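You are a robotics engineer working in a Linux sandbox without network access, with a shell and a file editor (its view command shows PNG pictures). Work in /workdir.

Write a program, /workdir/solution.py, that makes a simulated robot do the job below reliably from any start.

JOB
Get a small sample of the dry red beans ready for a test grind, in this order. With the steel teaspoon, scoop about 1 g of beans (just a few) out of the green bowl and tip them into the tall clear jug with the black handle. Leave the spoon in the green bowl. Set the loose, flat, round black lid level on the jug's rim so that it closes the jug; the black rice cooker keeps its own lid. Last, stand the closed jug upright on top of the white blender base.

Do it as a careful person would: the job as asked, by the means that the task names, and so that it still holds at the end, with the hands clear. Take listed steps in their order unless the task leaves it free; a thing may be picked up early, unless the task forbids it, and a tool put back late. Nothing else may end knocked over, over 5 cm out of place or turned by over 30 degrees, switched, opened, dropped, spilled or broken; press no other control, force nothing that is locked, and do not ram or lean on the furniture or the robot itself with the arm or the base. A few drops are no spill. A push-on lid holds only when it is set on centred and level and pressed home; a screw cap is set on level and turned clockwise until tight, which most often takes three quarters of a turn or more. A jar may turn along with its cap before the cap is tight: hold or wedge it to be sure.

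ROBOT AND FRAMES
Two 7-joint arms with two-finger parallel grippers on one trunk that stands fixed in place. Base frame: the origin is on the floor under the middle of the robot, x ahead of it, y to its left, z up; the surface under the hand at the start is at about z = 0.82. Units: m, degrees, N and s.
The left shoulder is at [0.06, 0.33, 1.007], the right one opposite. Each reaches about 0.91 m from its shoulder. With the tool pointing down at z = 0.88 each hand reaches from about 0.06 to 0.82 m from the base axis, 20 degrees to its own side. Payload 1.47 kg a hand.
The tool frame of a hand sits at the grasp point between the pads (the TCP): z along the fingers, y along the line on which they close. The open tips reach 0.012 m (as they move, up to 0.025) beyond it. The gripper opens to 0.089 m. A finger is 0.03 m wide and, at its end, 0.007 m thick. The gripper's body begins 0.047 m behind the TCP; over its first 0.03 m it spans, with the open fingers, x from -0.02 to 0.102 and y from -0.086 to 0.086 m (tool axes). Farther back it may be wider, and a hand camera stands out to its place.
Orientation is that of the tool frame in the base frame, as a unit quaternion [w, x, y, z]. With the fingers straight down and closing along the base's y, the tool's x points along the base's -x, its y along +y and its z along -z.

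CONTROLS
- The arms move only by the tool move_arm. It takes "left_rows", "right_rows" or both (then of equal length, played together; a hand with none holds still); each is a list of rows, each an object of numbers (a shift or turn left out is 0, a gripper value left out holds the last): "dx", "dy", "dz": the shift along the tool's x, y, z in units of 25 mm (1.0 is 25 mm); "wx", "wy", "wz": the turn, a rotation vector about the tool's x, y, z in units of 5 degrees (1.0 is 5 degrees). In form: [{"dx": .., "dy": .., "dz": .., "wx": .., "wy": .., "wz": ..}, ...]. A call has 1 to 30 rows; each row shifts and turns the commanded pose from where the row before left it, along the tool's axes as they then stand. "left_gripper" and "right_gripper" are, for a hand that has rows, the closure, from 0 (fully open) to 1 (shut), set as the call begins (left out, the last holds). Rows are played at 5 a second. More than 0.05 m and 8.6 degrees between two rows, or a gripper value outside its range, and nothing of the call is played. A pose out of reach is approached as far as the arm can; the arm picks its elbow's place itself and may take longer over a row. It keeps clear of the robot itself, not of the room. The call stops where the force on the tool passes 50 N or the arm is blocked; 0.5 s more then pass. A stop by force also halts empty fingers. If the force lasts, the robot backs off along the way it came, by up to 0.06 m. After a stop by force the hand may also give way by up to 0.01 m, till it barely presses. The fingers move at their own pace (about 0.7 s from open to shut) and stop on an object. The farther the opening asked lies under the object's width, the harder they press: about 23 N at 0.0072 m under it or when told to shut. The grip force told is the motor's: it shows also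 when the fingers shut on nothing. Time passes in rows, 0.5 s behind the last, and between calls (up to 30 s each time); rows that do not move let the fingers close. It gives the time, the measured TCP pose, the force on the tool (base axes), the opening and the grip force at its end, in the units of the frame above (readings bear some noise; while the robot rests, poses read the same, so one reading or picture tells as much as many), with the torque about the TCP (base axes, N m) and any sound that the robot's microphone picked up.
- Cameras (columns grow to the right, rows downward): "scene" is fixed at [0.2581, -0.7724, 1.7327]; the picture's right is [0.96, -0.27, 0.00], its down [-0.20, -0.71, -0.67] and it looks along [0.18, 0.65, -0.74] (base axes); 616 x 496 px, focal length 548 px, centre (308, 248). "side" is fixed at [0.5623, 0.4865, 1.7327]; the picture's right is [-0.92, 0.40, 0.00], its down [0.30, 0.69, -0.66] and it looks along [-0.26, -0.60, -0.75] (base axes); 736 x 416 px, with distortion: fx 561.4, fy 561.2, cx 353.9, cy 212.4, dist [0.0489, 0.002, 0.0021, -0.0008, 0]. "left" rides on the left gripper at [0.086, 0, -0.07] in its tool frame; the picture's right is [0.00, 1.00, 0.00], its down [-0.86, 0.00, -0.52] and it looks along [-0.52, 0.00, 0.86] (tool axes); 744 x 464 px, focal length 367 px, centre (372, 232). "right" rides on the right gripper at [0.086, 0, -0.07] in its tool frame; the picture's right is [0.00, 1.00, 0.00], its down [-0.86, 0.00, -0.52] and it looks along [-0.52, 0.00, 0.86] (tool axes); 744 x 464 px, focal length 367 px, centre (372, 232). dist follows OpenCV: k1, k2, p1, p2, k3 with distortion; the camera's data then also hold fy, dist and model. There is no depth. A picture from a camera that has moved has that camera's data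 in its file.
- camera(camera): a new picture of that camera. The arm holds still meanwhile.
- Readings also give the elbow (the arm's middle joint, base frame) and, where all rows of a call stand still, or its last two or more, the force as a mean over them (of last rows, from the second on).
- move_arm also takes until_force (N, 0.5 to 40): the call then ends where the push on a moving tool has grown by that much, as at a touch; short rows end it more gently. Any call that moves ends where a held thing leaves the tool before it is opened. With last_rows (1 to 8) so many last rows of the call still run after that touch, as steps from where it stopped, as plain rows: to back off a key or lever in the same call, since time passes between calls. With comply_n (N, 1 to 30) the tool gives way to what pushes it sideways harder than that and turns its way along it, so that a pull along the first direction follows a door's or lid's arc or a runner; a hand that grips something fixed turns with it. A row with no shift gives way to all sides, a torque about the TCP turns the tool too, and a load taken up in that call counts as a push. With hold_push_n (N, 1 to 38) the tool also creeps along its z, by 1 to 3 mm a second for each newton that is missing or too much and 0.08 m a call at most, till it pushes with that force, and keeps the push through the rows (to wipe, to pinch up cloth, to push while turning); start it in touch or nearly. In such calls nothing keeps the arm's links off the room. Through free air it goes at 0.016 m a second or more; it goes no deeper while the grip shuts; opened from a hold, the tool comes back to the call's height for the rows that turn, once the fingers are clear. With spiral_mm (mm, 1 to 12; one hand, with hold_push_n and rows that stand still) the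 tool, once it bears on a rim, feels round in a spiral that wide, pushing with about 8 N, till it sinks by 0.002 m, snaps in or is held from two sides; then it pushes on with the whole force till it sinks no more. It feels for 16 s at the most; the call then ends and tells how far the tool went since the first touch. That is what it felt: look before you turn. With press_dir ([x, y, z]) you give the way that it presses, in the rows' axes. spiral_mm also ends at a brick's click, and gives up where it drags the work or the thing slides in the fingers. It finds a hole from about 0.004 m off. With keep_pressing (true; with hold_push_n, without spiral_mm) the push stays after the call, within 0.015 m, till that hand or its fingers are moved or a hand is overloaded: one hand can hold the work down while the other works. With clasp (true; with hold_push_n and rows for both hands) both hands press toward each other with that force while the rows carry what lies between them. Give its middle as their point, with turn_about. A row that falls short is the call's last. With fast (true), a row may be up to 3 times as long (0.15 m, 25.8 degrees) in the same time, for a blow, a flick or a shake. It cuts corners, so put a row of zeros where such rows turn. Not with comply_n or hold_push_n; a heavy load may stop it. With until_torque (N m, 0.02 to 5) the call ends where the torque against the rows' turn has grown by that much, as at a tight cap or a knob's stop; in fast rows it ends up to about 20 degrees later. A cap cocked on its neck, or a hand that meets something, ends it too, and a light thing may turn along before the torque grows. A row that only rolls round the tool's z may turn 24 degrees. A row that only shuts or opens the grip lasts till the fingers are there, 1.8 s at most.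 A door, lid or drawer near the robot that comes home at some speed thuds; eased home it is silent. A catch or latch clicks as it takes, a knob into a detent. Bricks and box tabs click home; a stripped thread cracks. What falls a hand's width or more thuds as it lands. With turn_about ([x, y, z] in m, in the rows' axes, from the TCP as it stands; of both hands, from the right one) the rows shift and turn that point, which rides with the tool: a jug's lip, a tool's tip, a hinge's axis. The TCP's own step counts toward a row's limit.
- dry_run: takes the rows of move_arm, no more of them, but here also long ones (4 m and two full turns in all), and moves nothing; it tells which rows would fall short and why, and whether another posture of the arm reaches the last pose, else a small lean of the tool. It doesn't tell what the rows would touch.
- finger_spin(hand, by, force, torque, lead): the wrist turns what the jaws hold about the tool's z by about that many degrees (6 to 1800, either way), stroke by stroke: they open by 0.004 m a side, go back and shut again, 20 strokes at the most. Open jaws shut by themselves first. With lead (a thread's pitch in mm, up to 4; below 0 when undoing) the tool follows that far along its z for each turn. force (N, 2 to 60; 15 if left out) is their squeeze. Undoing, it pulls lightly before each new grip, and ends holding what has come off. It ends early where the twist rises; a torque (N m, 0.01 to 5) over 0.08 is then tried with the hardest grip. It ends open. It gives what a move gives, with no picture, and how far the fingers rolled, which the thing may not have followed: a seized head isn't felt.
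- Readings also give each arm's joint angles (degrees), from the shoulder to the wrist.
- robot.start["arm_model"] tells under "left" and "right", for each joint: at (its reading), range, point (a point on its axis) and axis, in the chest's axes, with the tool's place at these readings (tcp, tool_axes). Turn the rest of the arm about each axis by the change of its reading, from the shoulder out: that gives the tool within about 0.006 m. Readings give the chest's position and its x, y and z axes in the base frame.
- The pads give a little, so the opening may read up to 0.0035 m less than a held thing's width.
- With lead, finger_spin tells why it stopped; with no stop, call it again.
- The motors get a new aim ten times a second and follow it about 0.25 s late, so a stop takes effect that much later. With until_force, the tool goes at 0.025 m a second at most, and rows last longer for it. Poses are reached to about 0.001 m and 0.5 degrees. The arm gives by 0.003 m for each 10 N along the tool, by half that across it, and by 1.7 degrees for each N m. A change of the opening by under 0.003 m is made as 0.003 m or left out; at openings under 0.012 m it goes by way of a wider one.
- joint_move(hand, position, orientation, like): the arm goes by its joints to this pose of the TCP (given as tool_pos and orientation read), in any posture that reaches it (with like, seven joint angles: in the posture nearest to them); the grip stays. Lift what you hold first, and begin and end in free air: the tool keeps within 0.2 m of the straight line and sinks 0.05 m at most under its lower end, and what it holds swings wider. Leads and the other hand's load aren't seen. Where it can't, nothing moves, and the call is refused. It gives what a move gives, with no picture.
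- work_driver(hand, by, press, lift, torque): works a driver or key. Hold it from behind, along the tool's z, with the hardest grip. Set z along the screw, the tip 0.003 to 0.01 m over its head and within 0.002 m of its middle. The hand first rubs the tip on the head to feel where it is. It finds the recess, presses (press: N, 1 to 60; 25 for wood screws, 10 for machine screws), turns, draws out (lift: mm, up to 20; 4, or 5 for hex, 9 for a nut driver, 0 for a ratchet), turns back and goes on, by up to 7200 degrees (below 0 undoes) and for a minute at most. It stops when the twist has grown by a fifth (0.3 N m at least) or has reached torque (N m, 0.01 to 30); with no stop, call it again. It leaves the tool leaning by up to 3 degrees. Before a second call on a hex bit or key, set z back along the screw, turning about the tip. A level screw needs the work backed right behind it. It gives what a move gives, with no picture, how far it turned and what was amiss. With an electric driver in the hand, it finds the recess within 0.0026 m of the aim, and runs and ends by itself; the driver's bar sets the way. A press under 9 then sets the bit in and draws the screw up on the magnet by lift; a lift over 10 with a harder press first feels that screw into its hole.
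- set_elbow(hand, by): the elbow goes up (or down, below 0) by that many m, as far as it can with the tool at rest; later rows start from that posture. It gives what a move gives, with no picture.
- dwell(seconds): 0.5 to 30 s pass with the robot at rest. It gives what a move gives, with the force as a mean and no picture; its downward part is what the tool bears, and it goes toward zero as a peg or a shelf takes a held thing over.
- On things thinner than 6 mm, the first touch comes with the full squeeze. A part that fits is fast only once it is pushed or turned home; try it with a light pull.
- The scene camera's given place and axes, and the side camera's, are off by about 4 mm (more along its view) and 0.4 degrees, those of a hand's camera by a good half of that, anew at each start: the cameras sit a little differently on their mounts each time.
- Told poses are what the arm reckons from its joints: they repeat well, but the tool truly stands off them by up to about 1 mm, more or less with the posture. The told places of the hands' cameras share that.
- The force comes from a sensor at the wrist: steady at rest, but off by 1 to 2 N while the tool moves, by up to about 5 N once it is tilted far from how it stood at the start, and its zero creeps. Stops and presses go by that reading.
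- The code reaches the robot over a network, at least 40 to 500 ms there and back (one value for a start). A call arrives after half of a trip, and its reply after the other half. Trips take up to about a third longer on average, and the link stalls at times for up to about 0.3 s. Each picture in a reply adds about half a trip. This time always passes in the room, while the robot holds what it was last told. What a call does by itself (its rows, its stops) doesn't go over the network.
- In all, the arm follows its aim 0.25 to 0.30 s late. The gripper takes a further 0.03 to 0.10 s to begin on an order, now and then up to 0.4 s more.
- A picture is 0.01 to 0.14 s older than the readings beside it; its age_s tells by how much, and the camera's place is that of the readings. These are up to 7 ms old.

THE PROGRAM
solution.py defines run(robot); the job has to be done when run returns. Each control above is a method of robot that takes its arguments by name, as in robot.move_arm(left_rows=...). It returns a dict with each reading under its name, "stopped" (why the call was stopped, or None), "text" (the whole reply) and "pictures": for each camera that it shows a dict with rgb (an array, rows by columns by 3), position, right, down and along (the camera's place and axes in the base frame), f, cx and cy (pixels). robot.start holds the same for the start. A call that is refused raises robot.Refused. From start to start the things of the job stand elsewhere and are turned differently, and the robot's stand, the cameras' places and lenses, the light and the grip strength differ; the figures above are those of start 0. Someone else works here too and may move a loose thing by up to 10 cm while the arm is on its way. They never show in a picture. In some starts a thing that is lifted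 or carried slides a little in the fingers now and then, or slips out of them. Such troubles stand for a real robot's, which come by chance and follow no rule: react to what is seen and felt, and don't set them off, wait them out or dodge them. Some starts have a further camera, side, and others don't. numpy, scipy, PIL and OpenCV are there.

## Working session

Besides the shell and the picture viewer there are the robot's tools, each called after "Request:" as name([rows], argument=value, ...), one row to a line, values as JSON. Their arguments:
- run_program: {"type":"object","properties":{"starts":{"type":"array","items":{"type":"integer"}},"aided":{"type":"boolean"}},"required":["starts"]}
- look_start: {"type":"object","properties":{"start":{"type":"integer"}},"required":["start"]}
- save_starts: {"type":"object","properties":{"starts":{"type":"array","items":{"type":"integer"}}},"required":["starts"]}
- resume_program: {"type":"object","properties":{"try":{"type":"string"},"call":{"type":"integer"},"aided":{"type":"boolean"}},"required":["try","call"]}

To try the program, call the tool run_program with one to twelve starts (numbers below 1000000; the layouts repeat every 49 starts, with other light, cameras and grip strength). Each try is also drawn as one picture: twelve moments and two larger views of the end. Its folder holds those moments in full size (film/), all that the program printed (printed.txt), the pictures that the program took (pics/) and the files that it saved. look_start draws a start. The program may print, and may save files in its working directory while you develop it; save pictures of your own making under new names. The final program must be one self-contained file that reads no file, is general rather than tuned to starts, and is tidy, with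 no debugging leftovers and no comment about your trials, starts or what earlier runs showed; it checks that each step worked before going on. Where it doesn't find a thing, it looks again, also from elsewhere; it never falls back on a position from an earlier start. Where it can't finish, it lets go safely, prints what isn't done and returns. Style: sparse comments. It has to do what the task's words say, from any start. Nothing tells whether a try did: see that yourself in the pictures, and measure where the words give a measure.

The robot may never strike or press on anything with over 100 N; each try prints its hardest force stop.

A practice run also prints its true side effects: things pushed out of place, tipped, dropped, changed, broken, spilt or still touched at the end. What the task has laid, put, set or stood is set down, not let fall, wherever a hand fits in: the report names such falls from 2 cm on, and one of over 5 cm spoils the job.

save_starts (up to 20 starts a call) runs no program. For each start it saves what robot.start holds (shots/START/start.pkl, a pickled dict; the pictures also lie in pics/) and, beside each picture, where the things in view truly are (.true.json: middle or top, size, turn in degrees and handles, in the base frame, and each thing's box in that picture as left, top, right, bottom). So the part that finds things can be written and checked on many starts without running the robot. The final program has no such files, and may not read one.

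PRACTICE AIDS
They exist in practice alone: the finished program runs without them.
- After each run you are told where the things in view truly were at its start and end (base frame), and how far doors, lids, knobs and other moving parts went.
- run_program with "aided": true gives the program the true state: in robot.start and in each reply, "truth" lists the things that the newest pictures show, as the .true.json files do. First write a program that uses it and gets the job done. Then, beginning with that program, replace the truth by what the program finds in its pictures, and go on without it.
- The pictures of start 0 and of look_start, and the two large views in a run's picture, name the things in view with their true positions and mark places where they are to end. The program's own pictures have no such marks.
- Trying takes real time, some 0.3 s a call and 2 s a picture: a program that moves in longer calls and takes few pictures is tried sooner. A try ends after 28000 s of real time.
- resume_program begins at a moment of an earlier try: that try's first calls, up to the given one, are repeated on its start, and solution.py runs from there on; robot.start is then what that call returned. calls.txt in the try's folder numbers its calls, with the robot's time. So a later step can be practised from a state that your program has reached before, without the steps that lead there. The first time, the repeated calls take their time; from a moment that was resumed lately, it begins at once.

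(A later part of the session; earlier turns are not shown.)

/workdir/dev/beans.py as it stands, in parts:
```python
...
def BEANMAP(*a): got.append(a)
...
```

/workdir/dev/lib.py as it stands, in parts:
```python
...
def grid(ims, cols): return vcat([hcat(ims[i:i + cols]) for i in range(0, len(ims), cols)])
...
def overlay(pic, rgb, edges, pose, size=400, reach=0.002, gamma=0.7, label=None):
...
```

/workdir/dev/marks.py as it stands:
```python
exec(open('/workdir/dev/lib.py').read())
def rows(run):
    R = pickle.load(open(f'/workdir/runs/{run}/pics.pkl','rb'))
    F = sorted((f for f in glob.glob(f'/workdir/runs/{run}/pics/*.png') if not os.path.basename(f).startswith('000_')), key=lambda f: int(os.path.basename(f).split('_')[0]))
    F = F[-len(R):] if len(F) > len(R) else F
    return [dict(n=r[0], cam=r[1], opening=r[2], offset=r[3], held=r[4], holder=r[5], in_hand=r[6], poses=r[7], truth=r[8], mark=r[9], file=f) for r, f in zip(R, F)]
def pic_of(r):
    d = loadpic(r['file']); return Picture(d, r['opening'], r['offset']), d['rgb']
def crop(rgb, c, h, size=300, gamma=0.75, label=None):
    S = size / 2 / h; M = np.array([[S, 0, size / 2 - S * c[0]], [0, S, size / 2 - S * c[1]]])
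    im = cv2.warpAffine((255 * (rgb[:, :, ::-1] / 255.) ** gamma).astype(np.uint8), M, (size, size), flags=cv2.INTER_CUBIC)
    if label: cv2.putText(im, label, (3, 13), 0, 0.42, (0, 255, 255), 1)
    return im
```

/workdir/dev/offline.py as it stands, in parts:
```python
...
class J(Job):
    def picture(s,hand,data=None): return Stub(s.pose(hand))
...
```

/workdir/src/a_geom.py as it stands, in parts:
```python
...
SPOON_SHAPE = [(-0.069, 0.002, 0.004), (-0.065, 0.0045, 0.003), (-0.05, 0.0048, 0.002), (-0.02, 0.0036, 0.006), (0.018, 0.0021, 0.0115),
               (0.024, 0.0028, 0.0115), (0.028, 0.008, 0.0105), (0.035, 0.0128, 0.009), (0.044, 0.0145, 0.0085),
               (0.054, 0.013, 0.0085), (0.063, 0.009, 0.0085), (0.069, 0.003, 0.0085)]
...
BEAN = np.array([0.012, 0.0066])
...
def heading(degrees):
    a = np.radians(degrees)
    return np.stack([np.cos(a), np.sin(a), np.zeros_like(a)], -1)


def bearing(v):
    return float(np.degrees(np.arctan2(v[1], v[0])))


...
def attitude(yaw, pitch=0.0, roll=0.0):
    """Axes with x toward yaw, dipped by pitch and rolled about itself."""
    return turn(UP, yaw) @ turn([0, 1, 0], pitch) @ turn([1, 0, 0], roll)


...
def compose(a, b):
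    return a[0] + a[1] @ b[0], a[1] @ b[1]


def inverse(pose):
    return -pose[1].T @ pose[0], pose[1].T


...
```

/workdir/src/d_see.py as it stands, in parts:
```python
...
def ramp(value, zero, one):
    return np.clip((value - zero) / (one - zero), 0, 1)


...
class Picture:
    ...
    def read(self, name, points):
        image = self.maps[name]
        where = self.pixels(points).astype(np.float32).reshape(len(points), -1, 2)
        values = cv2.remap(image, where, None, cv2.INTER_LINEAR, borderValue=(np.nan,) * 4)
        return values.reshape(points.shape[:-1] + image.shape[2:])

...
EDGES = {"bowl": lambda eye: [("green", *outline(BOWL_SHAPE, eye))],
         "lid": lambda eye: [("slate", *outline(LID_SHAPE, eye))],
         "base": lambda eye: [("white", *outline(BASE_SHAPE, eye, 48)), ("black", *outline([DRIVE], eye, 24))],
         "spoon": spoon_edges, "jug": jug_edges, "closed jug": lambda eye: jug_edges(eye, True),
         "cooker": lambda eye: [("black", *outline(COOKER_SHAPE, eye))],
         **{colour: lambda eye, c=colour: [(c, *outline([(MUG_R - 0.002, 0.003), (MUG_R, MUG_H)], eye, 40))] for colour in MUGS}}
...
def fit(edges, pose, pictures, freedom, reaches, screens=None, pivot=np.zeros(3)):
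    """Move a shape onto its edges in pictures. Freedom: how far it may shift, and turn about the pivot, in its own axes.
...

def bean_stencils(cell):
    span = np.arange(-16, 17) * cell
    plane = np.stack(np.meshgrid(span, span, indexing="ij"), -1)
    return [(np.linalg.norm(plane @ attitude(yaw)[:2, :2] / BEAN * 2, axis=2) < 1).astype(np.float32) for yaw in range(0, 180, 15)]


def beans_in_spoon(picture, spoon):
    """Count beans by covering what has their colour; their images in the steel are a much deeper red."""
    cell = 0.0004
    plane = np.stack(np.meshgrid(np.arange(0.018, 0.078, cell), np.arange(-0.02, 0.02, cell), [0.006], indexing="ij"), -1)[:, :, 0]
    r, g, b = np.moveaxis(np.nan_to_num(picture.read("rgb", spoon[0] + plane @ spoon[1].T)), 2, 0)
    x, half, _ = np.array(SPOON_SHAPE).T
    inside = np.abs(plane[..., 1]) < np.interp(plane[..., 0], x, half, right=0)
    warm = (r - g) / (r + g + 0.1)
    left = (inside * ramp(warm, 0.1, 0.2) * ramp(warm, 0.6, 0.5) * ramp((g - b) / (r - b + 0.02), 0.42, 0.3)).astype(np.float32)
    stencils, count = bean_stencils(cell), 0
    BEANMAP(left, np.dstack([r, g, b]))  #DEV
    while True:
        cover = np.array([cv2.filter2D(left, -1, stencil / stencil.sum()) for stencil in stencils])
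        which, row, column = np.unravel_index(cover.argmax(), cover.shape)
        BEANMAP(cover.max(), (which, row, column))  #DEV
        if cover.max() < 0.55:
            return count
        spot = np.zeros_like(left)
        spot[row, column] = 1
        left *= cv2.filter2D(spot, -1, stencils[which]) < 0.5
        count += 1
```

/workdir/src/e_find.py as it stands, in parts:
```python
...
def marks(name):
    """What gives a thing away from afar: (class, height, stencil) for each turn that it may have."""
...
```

View /workdir/tmp/m.png

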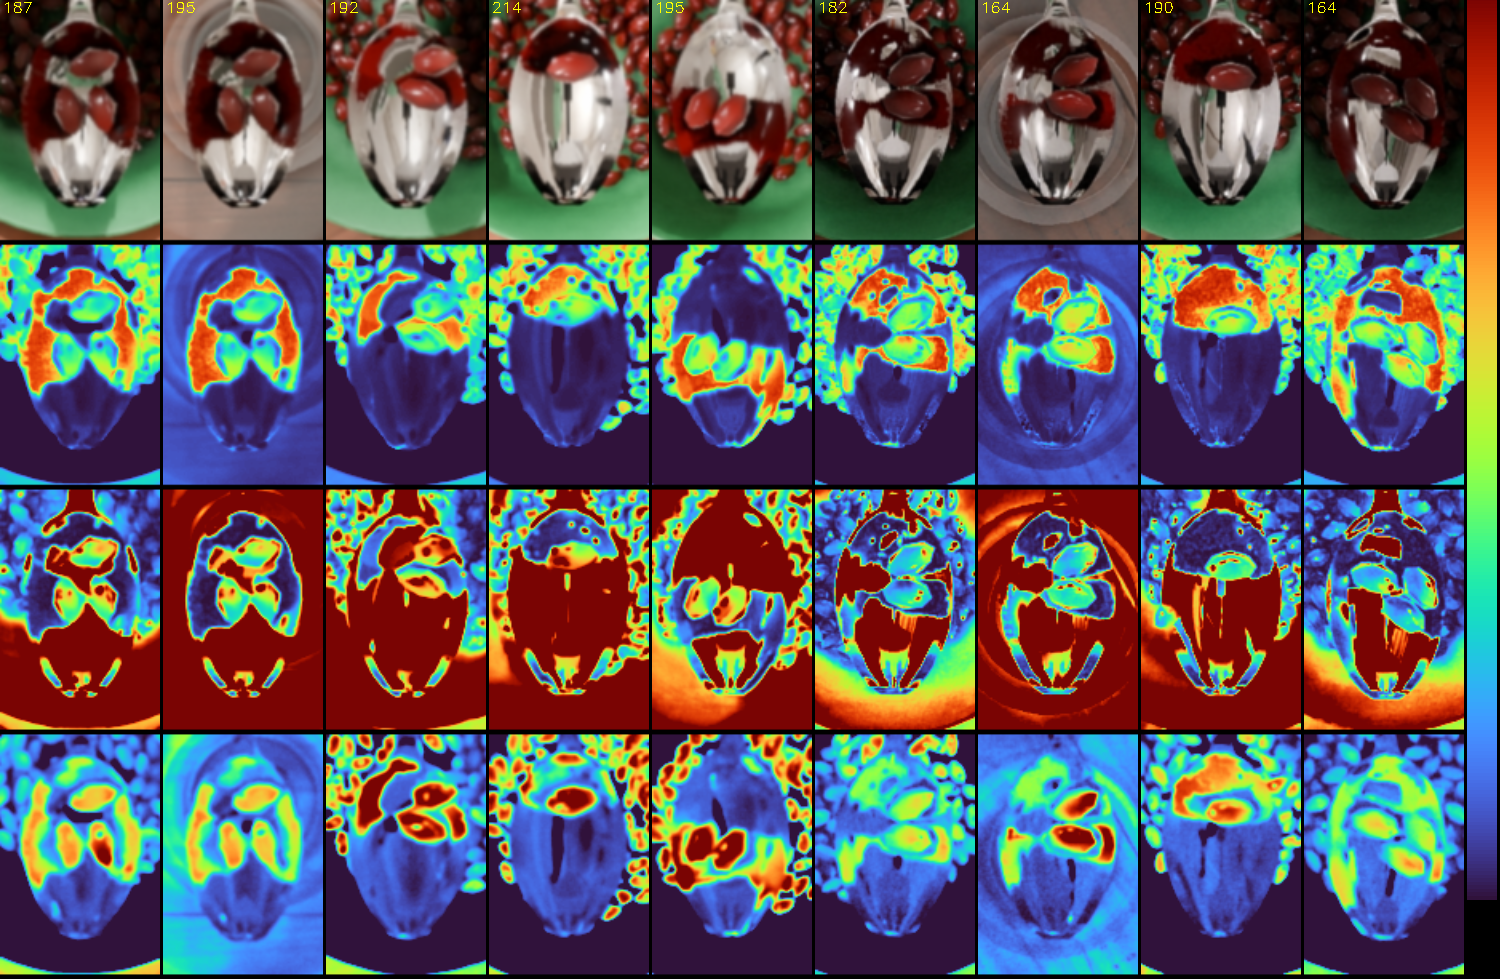

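```bash
cd /workdir && python3 - <<'EOF'
s=open('src/d_see.py').read()
s=s[:s.index('def bean_stencils')]+'''def beans_in_spoon(picture, spoon):
    """Count what has a bean's colour and outline; the beans' images in the steel are a deeper red and shapeless."""
    cell = 0.0004
    plane = np.stack(np.meshgrid(np.arange(0.016, 0.08, cell), np.arange(-0.02, 0.02, cell), [0.006], indexing="ij"), -1)[:, :, 0]
    rgb = np.nan_to_num(picture.read("rgb", spoon[0] + plane @ spoon[1].T))
    x, half, _ = np.array(SPOON_SHAPE).T
    inside = np.interp(plane[..., 0], x, half, right=0) - np.abs(plane[..., 1])
    rgb = rgb / (np.percentile(rgb[inside > 0, 1], 90) + 0.01)
    r, g, b = np.moveaxis(rgb, 2, 0)
    warm = (r - g) / (r + g + 0.03)
    coloured = (ramp(warm, 0.1, 0.22) * ramp(warm, 0.7, 0.55) * ramp(g, 0.06, 0.12) * ramp((g - b) / (np.abs(r - b) + 0.02), 0.42, 0.3)).astype(np.float32)
    slopes = np.stack(np.gradient(np.log(rgb + 0.06), axis=(0, 1)), -1)
    rims = {a: cv2.dilate(ramp(np.abs(slopes @ heading(a)[:2]).sum(2), 0.1, 0.45), np.ones((2, 2))) for a in range(0, 180, 15)}
    span = np.stack(np.meshgrid(*[np.arange(-16, 17) * cell] * 2, indexing="ij"), -1)
    shapes, outlined = [], []
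    for yaw in rims:
        axes = attitude(yaw)[:2, :2]
        shapes.append((np.linalg.norm(span @ axes / BEAN * 2, axis=2) < 1).astype(np.float32))
        around = heading(np.arange(0, 360, 15))[:, :2]
        spots, normals = (around * BEAN / 2) @ axes.T / cell, (around / BEAN) @ axes.T
        outlined.append(np.mean([np.roll(rims[round(bearing(n) / 15) % 12 * 15], -spot.round().astype(int), (0, 1)) for spot, n in zip(spots, normals)], 0))
    outlined = np.array(outlined) * ramp(inside, 0.0005, 0.004)
    BEANMAP(coloured, rgb * 1.6)  #DEV
    for count in range(12):
        score = np.array([cv2.filter2D(coloured, -1, shape / shape.sum()) for shape in shapes]).clip(0) * outlined
        which, row, column = np.unravel_index(score.argmax(), score.shape)
        BEANMAP(score.max(), (which, row, column))  #DEV
        if score.max() < 0.36:
            break
        middle = np.zeros_like(coloured)
        middle[row, column] = 1
        coloured[cv2.filter2D(middle, -1, shapes[which]) > 0.5] = -0.5
    return count
'''
open('src/d_see.py','w').write(s)
EOF
ALL=1 MARKS="raw count over tipped" python3 dev/beans.py 014_start1 014_start3
```

```text
28
```

View /workdir/tmp/b0.png

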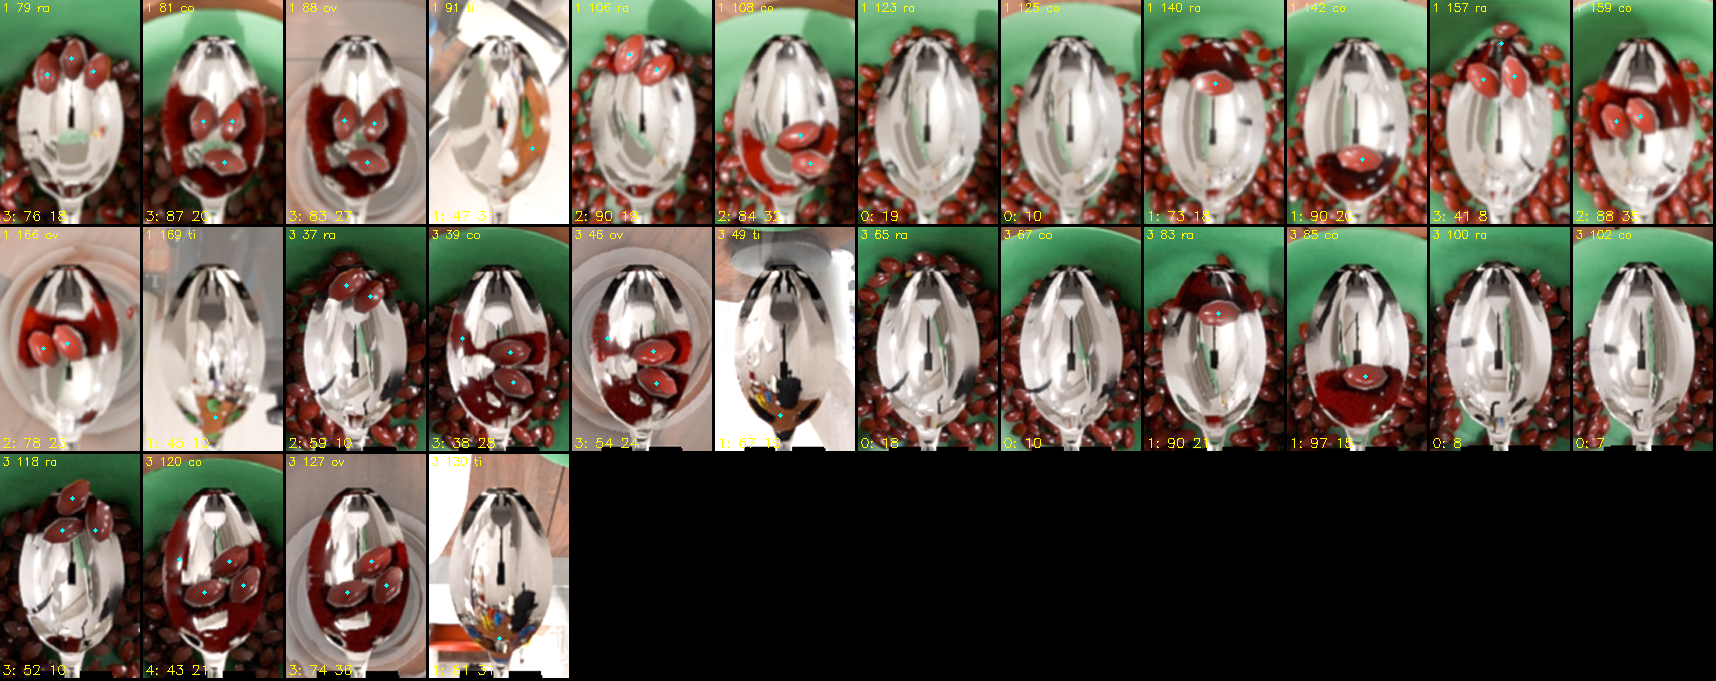

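```bash
cd /workdir && grep -h "held spoon" runs/014_start[13]/log.txt | sed -e 's/ z=.*//' | cut -c14-200; cat > tmp/t7.py <<'EOF'
exec(open('/workdir/dev/marks.py').read())
ims=[]
for run in sys.argv[1:]:
  ih=None; R=[r for r in rows(run) if r['held']=='spoon' and r['cam']==r['holder']]
  R=R[6:] if run.endswith('1') else R
  for r in R[1:2]+R[3:40:5]:
    p,rgb=pic_of(r); ih=ih or r['in_hand']
    pose,f,s=fit(EDGES['spoon'],compose(p.tool,ih),[p],(0.004,0.001,0.001,0.2,0.1,0.03),(0.006,0.003,0.0015,0.0008,0.0005))
    d=compose(inverse(compose(p.tool,ih)),pose)
    ims.append(overlay(p,rgb,EDGES['spoon'],compose(p.tool,ih),size=420,reach=0.001,label=f"{r['n']} {f:.2f} {(d[0]*1000).round(1)} {Rotation.from_matrix(d[1]).as_rotvec(degrees=True).round(1)}")[:300,70:350])
cv2.imwrite('tmp/m.png',grid(ims,6))
EOF
python3 tmp/t7.py 014_start1 014_start3
```

```text
 f=0.96 s=0.42 shift=[-1.7, -0.1, 0.6] turn=[-1.3, -0.2, -0.6] at=[0.411, 0.1573, 0.82] ypr=[-87.7, -0.1, -1.4] true=[0.411, 0.157, 0.827] -88.0 tilt=1
 f=0.98 s=0.42 shift=[0.0, -0.1, 0.6] turn=[-0.0, -0.7, -0.1] at=[0.4114, 0.158, 1.0617] ypr=[-87.8, -0.9, -2.2] true=[0.412, 0.157, 1.069] -88.0 tilt=1
 f=0.98 s=0.43 shift=[-0.3, -0.1, 0.6] turn=[-0.8, -2.3, 0.0] at=[0.3768, 0.2004, 0.8201] ypr=[-90.5, -2.3, -0.8] true=[0.377, 0.201, 0.827] -91.0 tilt=0
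 f=0.98 s=0.43 shift=[-0.8, 0.0, 0.7] turn=[0.6, -0.5, -0.1] at=[0.3756, 0.2178, 1.0604] ypr=[-90.7, -3.2, 0.0] true=[0.376, 0.218, 1.067] -91.0 tilt=1
 f=0.71 s=0.44 shift=[-0.4, 0.9, 0.2] turn=[0.3, -0.7, 0.0] at=[0.3676, -0.0239, 0.9449] ypr=[0.1, 45.2, 0.3] true=[0.373, -0.024, 0.95] 0.0 tilt=49
 f=0.81 s=0.44 shift=[-1.2, 0.0, 0.4] turn=[-0.7, -2.0, 0.2] at=[0.3773, 0.0038, 0.9454] ypr=[-29.7, 44.1, -0.3] true=[0.383, 0.001, 0.951] -30.0 tilt=47
 f=0.92 s=0.45 shift=[-0.8, 0.1, -0.3] turn=[0.3, -2.3, 0.0] at=[0.4009, 0.0283, 0.9442] ypr=[-59.8, 43.5, 0.6] true=[0.404, 0.023, 0.951] -60.0 tilt=47
 f=0.92 s=0.45 shift=[-0.7, -0.3, 0.5] turn=[1.6, -2.7, -0.1] at=[0.4343, 0.036, 0.9448] ypr=[-90.5, 42.9, 1.1] true=[0.435, 0.03, 0.952] -91.0 tilt=46
 f=0.76 s=0.46 shift=[-1.0, -0.3, 0.7] turn=[0.3, -2.2, 0.0] at=[0.4663, 0.0284, 0.9463] ypr=[-119.9, 44.1, 0.1] true=[0.464, 0.022, 0.953] -121.0 tilt=49
 f=0.76 s=0.46 shift=[-0.8, -0.6, 0.8] turn=[0.1, -3.2, 0.2] at=[0.4663, 0.0282, 0.9448] ypr=[-120.2, 42.9, -0.2] true=[0.464, 0.022, 0.952] -121.0 tilt=48
 f=0.83 s=0.43 shift=[-0.3, -0.5, 0.9] turn=[0.1, -0.6, -0.2] at=[0.2454, 0.1627, 0.8201] ypr=[-178.1, -0.6, 0.1] true=[0.246, 0.162, 0.827] -178.0 tilt=0
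 f=0.77 s=0.43 shift=[0.1, 0.0, 0.6] turn=[-0.9, -0.8, 0.0] at=[0.245, 0.1625, 1.0631] ypr=[-177.9, -1.8, -1.2] true=[0.246, 0.162, 1.07] -178.0 tilt=0
 f=0.90 s=0.44 shift=[-0.9, 0.1, 0.9] turn=[-0.2, 2.9, 0.5] at=[0.4224, -0.0207, 0.9455] ypr=[120.8, 49.3, 0.5] true=[0.422, -0.017, 0.951] 121.0 tilt=53
 f=0.91 s=0.41 shift=[-0.8, -0.2, 0.7] turn=[1.9, 1.2, -0.1] at=[0.4213, -0.022, 0.9456] ypr=[119.9, 47.2, 1.3] true=[0.42, -0.018, 0.953] 119.0 tilt=51
 f=1.00 s=0.40 shift=[-1.2, 0.3, 0.2] turn=[0.9, 1.8, 0.1] at=[0.3547, 0.0924, 0.9448] ypr=[-59.8, 48.0, 1.0] true=[0.358, 0.086, 0.952] -60.0 tilt=53
 f=1.00 s=0.40 shift=[-1.7, 0.5, 0.7] turn=[-0.2, 0.4, -0.1] at=[0.3871, -0.0305, 0.9462] ypr=[89.8, 46.3, -0.4] true=[0.389, -0.025, 0.954] 89.0 tilt=53
 f=0.93 s=0.40 shift=[-1.5, -0.1, 0.8] turn=[0.7, 3.4, -0.3] at=[0.4216, -0.0218, 0.9461] ypr=[119.5, 49.6, 0.3] true=[0.419, -0.017, 0.953] 118.0 tilt=56
 f=0.98 s=0.40 shift=[-0.4, 0.1, 0.7] turn=[-1.0, -0.3, 0.3] at=[0.4193, -0.0206, 0.9447] ypr=[120.9, 46.0, -0.2] true=[0.417, -0.015, 0.954] 120.0 tilt=53
```

View /workdir/tmp/m.png

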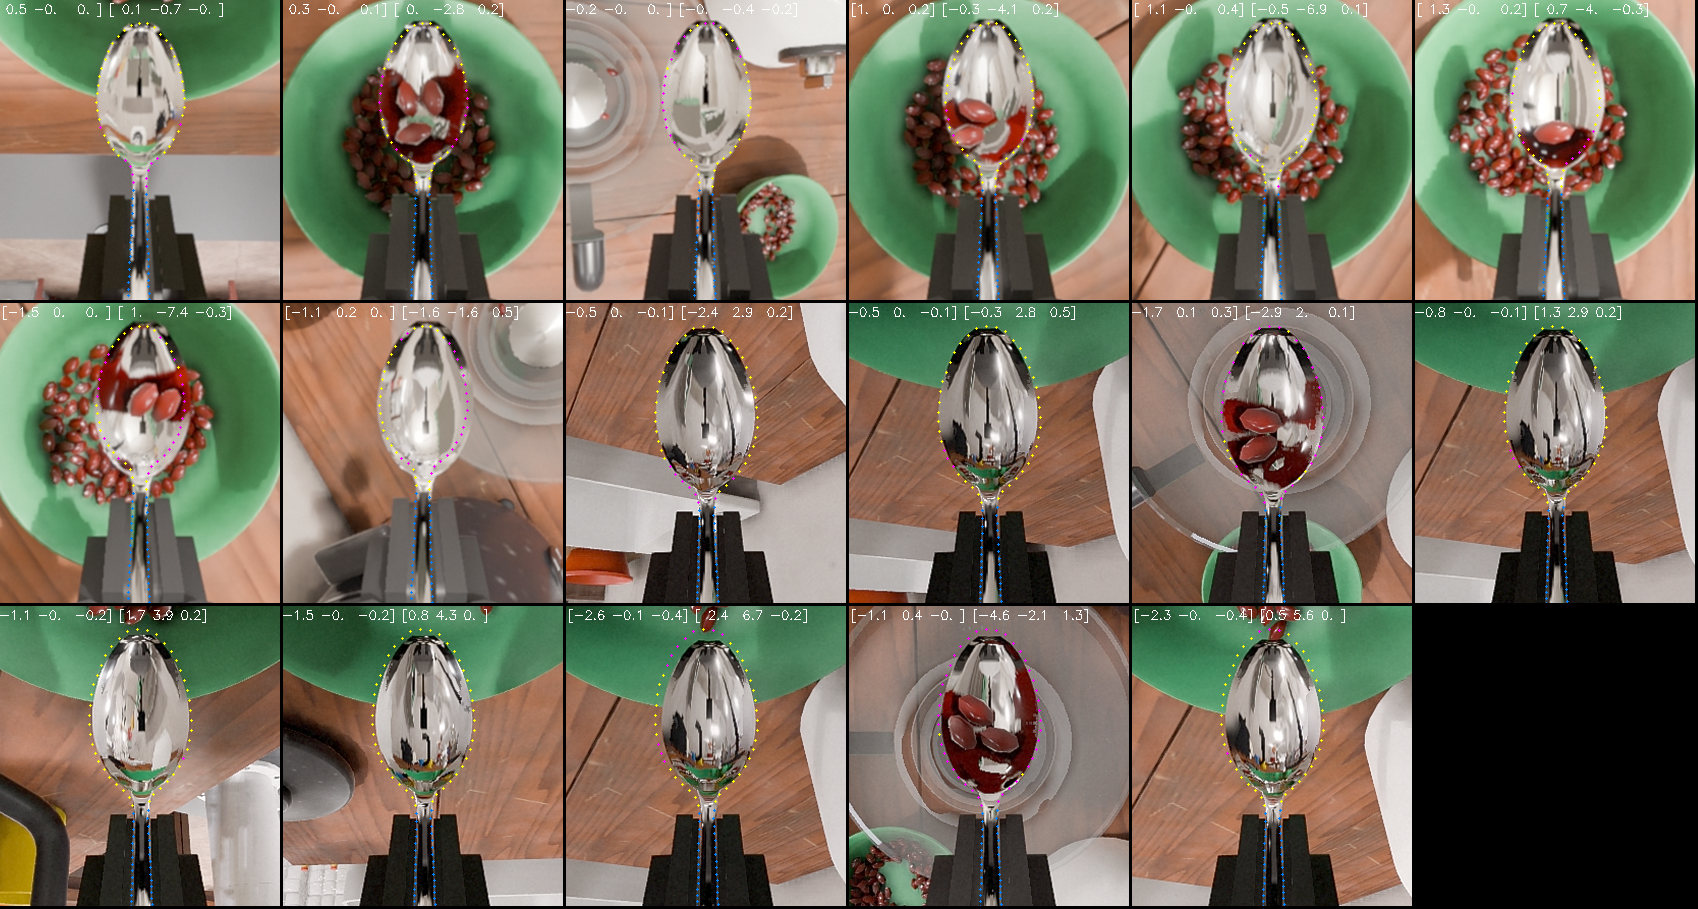

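```bash
cd /workdir && ls && wc -l src/*.py dev/*.py && cat src/a_geom.py src/b_plan.py
```

```text
__pycache__
build.sh
dev
pics
runs
shots
solution.py
src
start0
tmp
   120 src/a_geom.py
   235 src/b_plan.py
   245 src/d_see.py
   155 src/e_find.py
   167 src/f_rig.py
   521 src/g_job.py
    95 dev/base.py
    20 dev/beans.py
    28 dev/common.py
    26 dev/e1.py
    39 dev/e2.py
    73 dev/e3.py
    51 dev/e4.py
    37 dev/e5.py
    34 dev/e6.py
    63 dev/e7.py
    57 dev/e8.py
    27 dev/fake.py
    26 dev/kin.py
    48 dev/lib.py
    41 dev/log.py
    44 dev/log2.py
    13 dev/marks.py
    16 dev/mont.py
    33 dev/offline.py
     2 dev/pic0.py
    24 dev/simple.py
     7 dev/tr.py
    43 dev/util.py
  2290 total
"""Spoon a few beans into the blender jug, close the jug and stand it on the blender base."""
import functools

import cv2
import numpy as np
from scipy import ndimage
from scipy.optimize import least_squares
from scipy.spatial.transform import Rotation

HANDS = ("left", "right")
UP = np.array([0.0, 0.0, 1.0])
TABLE = 0.82
CUPBOARD_DEPTH, CUPBOARD_UNDERSIDE = 0.32, 1.42
SAFE_HEIGHT = TABLE + 0.27
CAMERA_AT = np.array([0.086, 0.0, -0.07])
CAMERA_AXES = np.array([[0.0, -0.8563, -0.5165], [1.0, 0.0, 0.0], [0.0, -0.5165, 0.8563]])

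# Sizes in m. Round things are rings of (radius, height); the spoon is (length, half width, height) as it lies.
BOWL_R, BOWL_H = 0.0695, 0.0607
BOWL_SHAPE = [(0.036, 0.0), (0.057, 0.02), (0.062, 0.03), (0.065, 0.04), (BOWL_R, BOWL_H)]
JUG_R, JUG_H = 0.069, 0.205
RIM, CONE, COLLAR = (0.0683, JUG_H), (0.029, 0.028), (0.05, 0.0)
HANDLE_R, HANDLE_BAR = 0.108, 0.0081
HANDLE_LINE = [(0.078, 0.182), (0.095, 0.18), (0.105, 0.173), (HANDLE_R, 0.162), (HANDLE_R, 0.105), (0.103, 0.093), (0.075, 0.079)]
JUG_POSTS = [(0, JUG_R, 0.1, JUG_H), (0, 0.06, 0, 0.1), (HANDLE_R, 0.009, 0.085, 0.188), (0.078, 0.01, 0.068, 0.191), (0.094, 0.01, 0.075, 0.191)]
LID_R, LID_H, KNOB_R, LID_SEAT = 0.0733, 0.039, 0.026, 0.193
LID_SHAPE = [(LID_R, 0.013), (LID_R, 0.0205), (KNOB_R, LID_H)]
BASE_R, BASE_H, DRIVE = 0.085, 0.150, (0.014, 0.15)
BASE_SHAPE = [(0.0843, 0.012), (0.082, 0.06), (0.065, 0.14), (0.055, BASE_H)]
SPOON_SHAPE = [(-0.069, 0.002, 0.004), (-0.065, 0.0045, 0.003), (-0.05, 0.0048, 0.002), (-0.02, 0.0036, 0.006), (0.018, 0.0021, 0.0115),
               (0.024, 0.0028, 0.0115), (0.028, 0.008, 0.0105), (0.035, 0.0128, 0.009), (0.044, 0.0145, 0.0085),
               (0.054, 0.013, 0.0085), (0.063, 0.009, 0.0085), (0.069, 0.003, 0.0085)]
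SPOON_TIP, SPOON_HOLLOW = np.array([0.069, 0.0, 0.0075]), np.array([0.048, 0.0, 0.0085])
BEAN = np.array([0.012, 0.0066])
MUGS, MUG_R, MUG_H = ("yellow", "blue", "red"), 0.039, 0.095
MUG_HANDLE = [(0.048, 0.078), (0.068, 0.072), (0.073, 0.055), (0.066, 0.035), (0.048, 0.025)]
COOKER_R, COOKER_H = 0.12, 0.20
COOKER_SHAPE = [(COOKER_R, 0.015), (COOKER_R, 0.185)]


class Trouble(Exception):
    """A step did not work out."""


# ---------------------------------------------------------------- geometry

def unit(v):
    v = np.asarray(v, float)
    return v / np.linalg.norm(v)


def turn(axis, degrees):
    return Rotation.from_rotvec(unit(axis) * np.radians(degrees)).as_matrix()


def heading(degrees):
    a = np.radians(degrees)
    return np.stack([np.cos(a), np.sin(a), np.zeros_like(a)], -1)


def bearing(v):
    return float(np.degrees(np.arctan2(v[1], v[0])))


def wrap(degrees):
    return (degrees + 180) % 360 - 180


def at(xy, height):
    return np.array([xy[0], xy[1], TABLE + height])


def attitude(yaw, pitch=0.0, roll=0.0):
    """Axes with x toward yaw, dipped by pitch and rolled about itself."""
    return turn(UP, yaw) @ turn([0, 1, 0], pitch) @ turn([1, 0, 0], roll)


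def pointing(yaw, lean=0.0):
    """Fingers down, the camera on the side of yaw, the fingers swung by lean toward yaw."""
    return attitude(yaw, -lean) @ np.diag([1.0, -1.0, -1.0])


def angle_between(a, b):
    return float(np.degrees(Rotation.from_matrix(a.T @ b).magnitude()))


def subdivide(poses, step, degrees):
    out = [poses[0]]
    for (p0, r0), (p1, r1) in zip(poses, poses[1:]):
        w = Rotation.from_matrix(r0.T @ r1).as_rotvec()
        n = int(max(np.linalg.norm(p1 - p0) / step, np.degrees(np.linalg.norm(w)) / degrees) - 1e-6) + 1
        out += [(p0 + t * (p1 - p0), r0 @ Rotation.from_rotvec(t * w).as_matrix()) for t in np.arange(1, n + 1) / n]
    return out


def finger_tip(opening):
    return 0.025 - 1.65 * opening ** 2


def compose(a, b):
    return a[0] + a[1] @ b[0], a[1] @ b[1]


def inverse(pose):
    return -pose[1].T @ pose[0], pose[1].T


def moved_balls(pose, balls):
    balls = np.asarray(balls)
    return np.c_[pose[0] + balls[:, :3] @ pose[1].T, balls[:, 3]]


def raised(pose, height):
    return pose[0] + height * UP, pose[1]


def backed(pose, distance):
    return pose[0] - distance * pose[1][:, 2], pose[1]


# ---------------------------------------------------------------- arm model and collisions

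class Chain:
    """Kinematics of one arm, for many postures at once."""

    def __init__(self, model, chest):
        self.zero = np.radians(model["at"])
        self.low, self.high = np.radians(model["range"]).T
        self.points = np.array(model["point"]) + chest
        self.axes = np.array([unit(a) for a in model["axis"]])
        self.cross = np.array([np.cross(np.eye(3), a) for a in self.axes])
        self.tcp = np.array(model["tcp"]) + chest
        self.tool = Rotation.from_matrix(np.array(model["tool_axes"]).T).as_matrix()

    def forward(self, q):
        n = len(q)
        rot, shift = np.tile(np.eye(3), (n, 1, 1)), np.zeros((n, 3))
        points, axes = np.empty((n, 7, 3)), np.empty((n, 7, 3))
        for i, k in enumerate(self.cross):
            points[:, i], axes[:, i] = rot @ self.points[i] + shift, rot @ self.axes[i]
            a = (q[:, i] - self.zero[i])[:, None, None]
            rot = rot @ (np.eye(3) + np.sin(a) * k + (1 - np.cos(a)) * (k @ k))
            shift = points[:, i] - rot @ self.points[i]
        return rot @ self.tcp + shift, rot @ self.tool, points, axes

    def solve(self, q, pose, steps):
        """Least-motion steps toward a pose, as the arm itself takes them."""
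        for _ in range(steps):
            tcp, rot, points, axes = self.forward(q)
            miss = np.c_[pose[0] - tcp, 0.3 * Rotation.from_matrix(pose[1] @ rot.transpose(0, 2, 1)).as_rotvec()]
            jac = np.concatenate([np.cross(axes, tcp[:, None] - points), 0.3 * axes], 2)
            dq = (jac @ np.linalg.solve(jac.transpose(0, 2, 1) @ jac + 1e-5 * np.eye(6), miss[..., None]))[..., 0]
            q = np.clip(q + dq / np.maximum(1, np.abs(dq).max(1, keepdims=True) / 0.4), self.low, self.high)
        return q, np.linalg.norm(miss, axis=1)

    def balls(self, q):
        """Balls round the links (4 of the upper arm, 3 of the elbow, 8 of forearm and wrist), and the tool's pose."""
        tcp, rot, points, axes = self.forward(q)
        shoulder, upper, elbow, wrist = points[:, 0], points[:, 2], points[:, 3], points[:, 4]
        fore = wrist + axes[:, 4] * np.sum((elbow - wrist) * axes[:, 4], 1, keepdims=True)
        centres = [shoulder + t * (upper - shoulder) for t in (0.0, 0.3, 0.6, 0.9)]
        centres += [elbow + 0.04 * axes[:, 3], elbow - 0.04 * axes[:, 3], fore]
        centres += [fore + t * (wrist - fore) for t in (0.25, 0.5, 0.75, 1.0)]
        centres += [wrist + 0.055 * axes[:, 5], wrist - 0.055 * axes[:, 5]]
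        centres += [tcp - d * rot[:, :, 2] for d in (0.255, 0.21)]
        radii = [0.085, 0.075, 0.06, 0.055, 0.06, 0.06, 0.06, 0.055, 0.06, 0.07, 0.05, 0.042, 0.042, 0.045, 0.043]
        return np.stack(centres, 1), np.array(radii), tcp, rot


def hand_balls(opening):
    """Rows of x, y, z, radius in the tool frame; the first FINGER_BALLS are the fingers."""
    tip = 0.016 - 1.4 * opening ** 2
    sides = (-1, 1)
    balls = [(x, s * (opening / 2 + 0.006), tip - d, 0.008) for s in sides for x in (-0.008, 0.008) for d in (0, 0.016, 0.032)]
    for s in sides:
        balls += [(0, s * (0.02 + 0.5 * opening), -0.03 - 0.2 * opening, 0.015),
                  (0, s * (0.04 + 0.39 * opening), -0.047 - 0.25 * opening, 0.015),
                  (0.012, s * 0.04, -0.061, 0.014), (-0.012, s * 0.04, -0.061, 0.014),
                  (0, s * 0.025, -0.075, 0.029), (0, s * 0.022, -0.105, 0.033), (0, s * 0.013, -0.135, 0.038)]
    balls += [(0, 0, -0.074, 0.029), (-0.042, 0, -0.103, 0.026), (0.094, 0, -0.085, 0.022),
              (0.066, 0, -0.106, 0.011), (0.048, 0, -0.12, 0.012), (0, 0, -0.168, 0.052)]
    return np.array(balls)


FINGER_BALLS = 12
AMPLE = 0.7


def post_gap(centres, radii, posts):
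    """Least distance from each set of balls to upright cylinders."""
    if not len(posts):
        return np.ones(centres.shape[:-2])
    posts = np.asarray(posts, np.float32)
    c = centres[..., None, :].astype(np.float32)
    out = np.hypot(c[..., 0] - posts[:, 0], c[..., 1] - posts[:, 1]) - posts[:, 2]
    over = np.maximum(c[..., 2] - posts[:, 4], posts[:, 3] - c[..., 2])
    gap = np.hypot(np.maximum(out, 0), np.maximum(over, 0)) + np.minimum(np.maximum(out, over), 0)
    return (gap.min(-1) - radii).min(-1)


def cupboard_gap(centres, radii, wall):
    ahead, under = wall - CUPBOARD_DEPTH - centres[..., 0], CUPBOARD_UNDERSIDE - centres[..., 2]
    gap = np.hypot(np.maximum(ahead, 0), np.maximum(under, 0)) + np.minimum(np.maximum(ahead, under), 0)
    return (gap - radii).min(-1)


def ball_gap(a, ra, b, rb):
    square = np.sum(a * a, -1)[..., :, None] + np.sum(b * b, -1)[..., None, :] - 2 * a @ np.swapaxes(b, -1, -2)
    return (np.sqrt(np.maximum(square, 0)) - ra[:, None] - rb).min((-1, -2))


def placed(balls, tcp, rot):
    return tcp[:, None] + balls[:, :3] @ rot.transpose(0, 2, 1)


class Planner:
    """Judges and finds postures and ways for one arm. Scores are margins: 1 is ample, under 0 a collision."""

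    STAND = [[0.06, 0.33, 0.065, 0.7, 1.0], [0.06, -0.33, 0.065, 0.7, 1.0], [-0.02, 0.0, 0.035, 0.7, 2.0]]

    def __init__(self, chain, counter, other, opening, load, touch):
        self.chain, self.other, self.wall = chain, (other[:, :3], other[:, 3]), counter.wall
        things = counter.posts()
        self.posts = [p for posts in things.values() for p in posts]
        self.untouched = [p for name, posts in things.items() if name not in touch for p in posts]
        self.hand = hand_balls(opening)
        self.tips = np.r_[self.hand[:FINGER_BALLS], load]
        self.hand = self.hand[FINGER_BALLS:]
        self.on_table = "table" in touch

    def hand_gap(self, tcp, rot):
        body, tips = placed(self.hand, tcp, rot), placed(self.tips, tcp, rot)
        gaps = [post_gap(body, self.hand[:, 3], self.posts), post_gap(tips, self.tips[:, 3], self.untouched),
                (body[..., 2] - self.hand[:, 3]).min(-1) - TABLE]
        if not self.on_table:
            gaps.append((tips[..., 2] - self.tips[:, 3]).min(-1) - TABLE)
        return np.min(gaps, 0)

    def hand_clearance(self, poses):
        poses = subdivide(poses, 0.015, 6)
        return float(self.hand_gap(np.array([p for p, _ in poses]), np.array([r for _, r in poses])).min())

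    def arm_score(self, q):
        centres, radii, tcp, rot = self.chain.balls(q)
        coarse = np.r_[self.hand[[-1, -4, -5, -6]], [[0, 0, -0.09, 0.06], [0, 0, -0.04, 0.06]], self.tips[::3]]
        hand = placed(coarse, tcp, rot)
        far, far_r = np.concatenate([centres[:, 8:], hand], 1), np.r_[radii[8:], coarse[:, 3]]
        every, every_r = np.concatenate([centres, hand], 1), np.r_[radii, coarse[:, 3]]
        room = np.min([post_gap(centres[:, 2:], radii[2:], self.posts), cupboard_gap(every, every_r, self.wall),
                       (self.wall - 0.02 - every[..., 0] - every_r).min(-1),
                       (centres[:, 4:10, 2] - radii[4:10]).min(-1) - 0.96,
                       (centres[:, 10:, 2] - radii[10:]).min(-1) - TABLE - 0.02], 0)
        robot = np.min([post_gap(far, far_r, self.STAND), post_gap(centres[:, 2:8], radii[2:8], self.STAND[2:]),
                        ball_gap(far, far_r, centres[:, :3], radii[:3]) + 0.01,
                        ball_gap(hand, coarse[:, 3], centres[:, 3:9], radii[3:9]) + 0.01,
                        ball_gap(every, every_r, *self.other) - 0.02], 0)
        limits = np.degrees(np.minimum(q - self.chain.low, self.chain.high - q)).min(1)
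        return np.min([room / 0.04, robot / 0.04, (limits - 4) / 16], 0)

    def follow(self, q, poses):
        """Postures after following poses by rows, and the worst score on the way."""
        worst = np.minimum(self.arm_score(q), 1.0)
        q = q.copy()
        for pose in subdivide(poses, 0.04, 9)[1:]:
            live = np.flatnonzero(worst > -1)
            if not len(live):
                break
            after, miss = self.chain.solve(q[live], pose, 4)
            jerk = np.degrees(np.abs(after - q[live])).max(1)
            worst[live] = np.min([worst[live], self.arm_score(after), (32 - jerk) / 12, 1.1 - miss / 0.001], 0)
            q[live] = after
        return q, worst

    def postures(self, pose, now, count=60):
        rng = np.random.default_rng(0)
        seeds = rng.uniform([-30, -60, -60, 30, -120, -20, -170], [120, 60, 60, 150, 120, 160, 170], (count, 7))
        q, miss = self.chain.solve(np.r_[[now], np.radians(seeds)], pose, 24)
        q = q[miss < 5e-4]
        return q[self.arm_score(q) > 0] if len(q) else q

    def line_score(self, a, b, samples=16):
        """Score of straight joint moves from postures a to postures b."""
        a, b = np.broadcast_arrays(np.atleast_2d(a), np.atleast_2d(b))
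        t = np.linspace(0, 1, samples)[:, None]
        q = (a[:, None] + t * (b - a)[:, None]).reshape(-1, 7)
        tcp, rot = self.chain.forward(q)[:2]
        score = np.minimum(self.arm_score(q), self.hand_gap(tcp, rot) / 0.04).reshape(-1, samples)
        # an end that is already tight may be left or reached, as long as the way only gets freer
        allowed = np.minimum(score[:, :1] + 3 * t.T, score[:, -1:] + 3 * (1 - t.T))
        score = np.where(score >= allowed - 0.02, np.maximum(score, 0.6), score)
        tcp = tcp.reshape(-1, samples, 3)
        stray = np.linalg.norm(tcp - tcp[:, :1] - t * (tcp[:, -1:] - tcp[:, :1]), axis=2).max(1)
        sag = np.minimum(tcp[:, 0, 2], tcp[:, -1, 2]) - tcp[..., 2].min(1)
        return np.min([score.min(1), 0.5 + (0.17 - stray) / 0.02, 0.5 + (0.035 - sag) / 0.01], 0)

    def route(self, start, goal):
        """Postures to pass on the way to goal, or None."""
        if self.line_score(start, goal, 40)[0] >= 0.5:
            return [goal]
        rng = np.random.default_rng(1)
        length = lambda a, b: np.abs(a - b).max(-1) + 0.3 * np.abs(a - b).mean(-1)
        for spread in (0.25, 0.5, 0.8):
            via = start + rng.uniform(0.1, 0.9, (400, 1)) * (goal - start) + rng.normal(0, spread, (400, 7))
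            via = np.clip(via, self.chain.low, self.chain.high)
            via = via[(self.arm_score(via) > 0.7) & (self.hand_gap(*self.chain.forward(via)[:2]) > 0.05)][:120]
            if not len(via):
                continue
            first, last = via[self.line_score(start, via) >= 0.5], via[self.line_score(via, goal) >= 0.5]
            ways = [[v] for v in first if (v == last).all(1).any()]
            ways += [[a, b] for a in first[:15] for b in last[:15]]
            ways.sort(key=lambda w: len(w) * 0.7 + sum(map(length, [start] + w, w + [goal])))
            for way in ways[:80]:
                if self.line_score([start] + way, way + [goal], 40).min() >= 0.45:
                    return way + [goal]
        return None


def follow_legs(legs, q):
    """The worst score of each posture over legs, which are pairs of a planner and poses."""
    worst = np.ones(len(q))
    for planner, poses in legs:
        live = worst > -1
        if live.any():
            q = q.copy()
            q[live], scores = planner.follow(q[live], poses)
            worst[live] = np.minimum(worst[live], scores)
    return worst


def best_posture(legs, now):
    """The posture at the first pose from which the legs are best followed, and its score."""
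    room = min(planner.hand_clearance(poses) for planner, poses in legs) / 0.015
    q = legs[0][0].postures(legs[0][1][0], now) if room > 0 else []
    if not len(q):
        return None, -1.0
    worst = follow_legs(legs, q)
    best = np.argmax(np.minimum(worst, 0.8) - 0.06 * np.abs(q - now).max(1) - 0.05 * np.abs(q[:, 2]) + (worst > 0))
    return q[best], min(room, float(worst[best]))


def best_of(options, rate, what, least=0.0):
    """From pairs of a penalty and an option, the option whose score less its penalty is highest."""
    best, best_score = None, -np.inf
    for penalty, option in sorted(options, key=lambda pair: pair[0]):
        if AMPLE - penalty <= best_score:
            break
        score = min(rate(*option), AMPLE)
        if score > least and score - penalty > best_score:
            best, best_score = option, score - penalty
    if best is None:
        raise Trouble(f"no clear way to {what}")
    SAY('   best', what, best, round(best_score, 2))  #DEV
    return best
```

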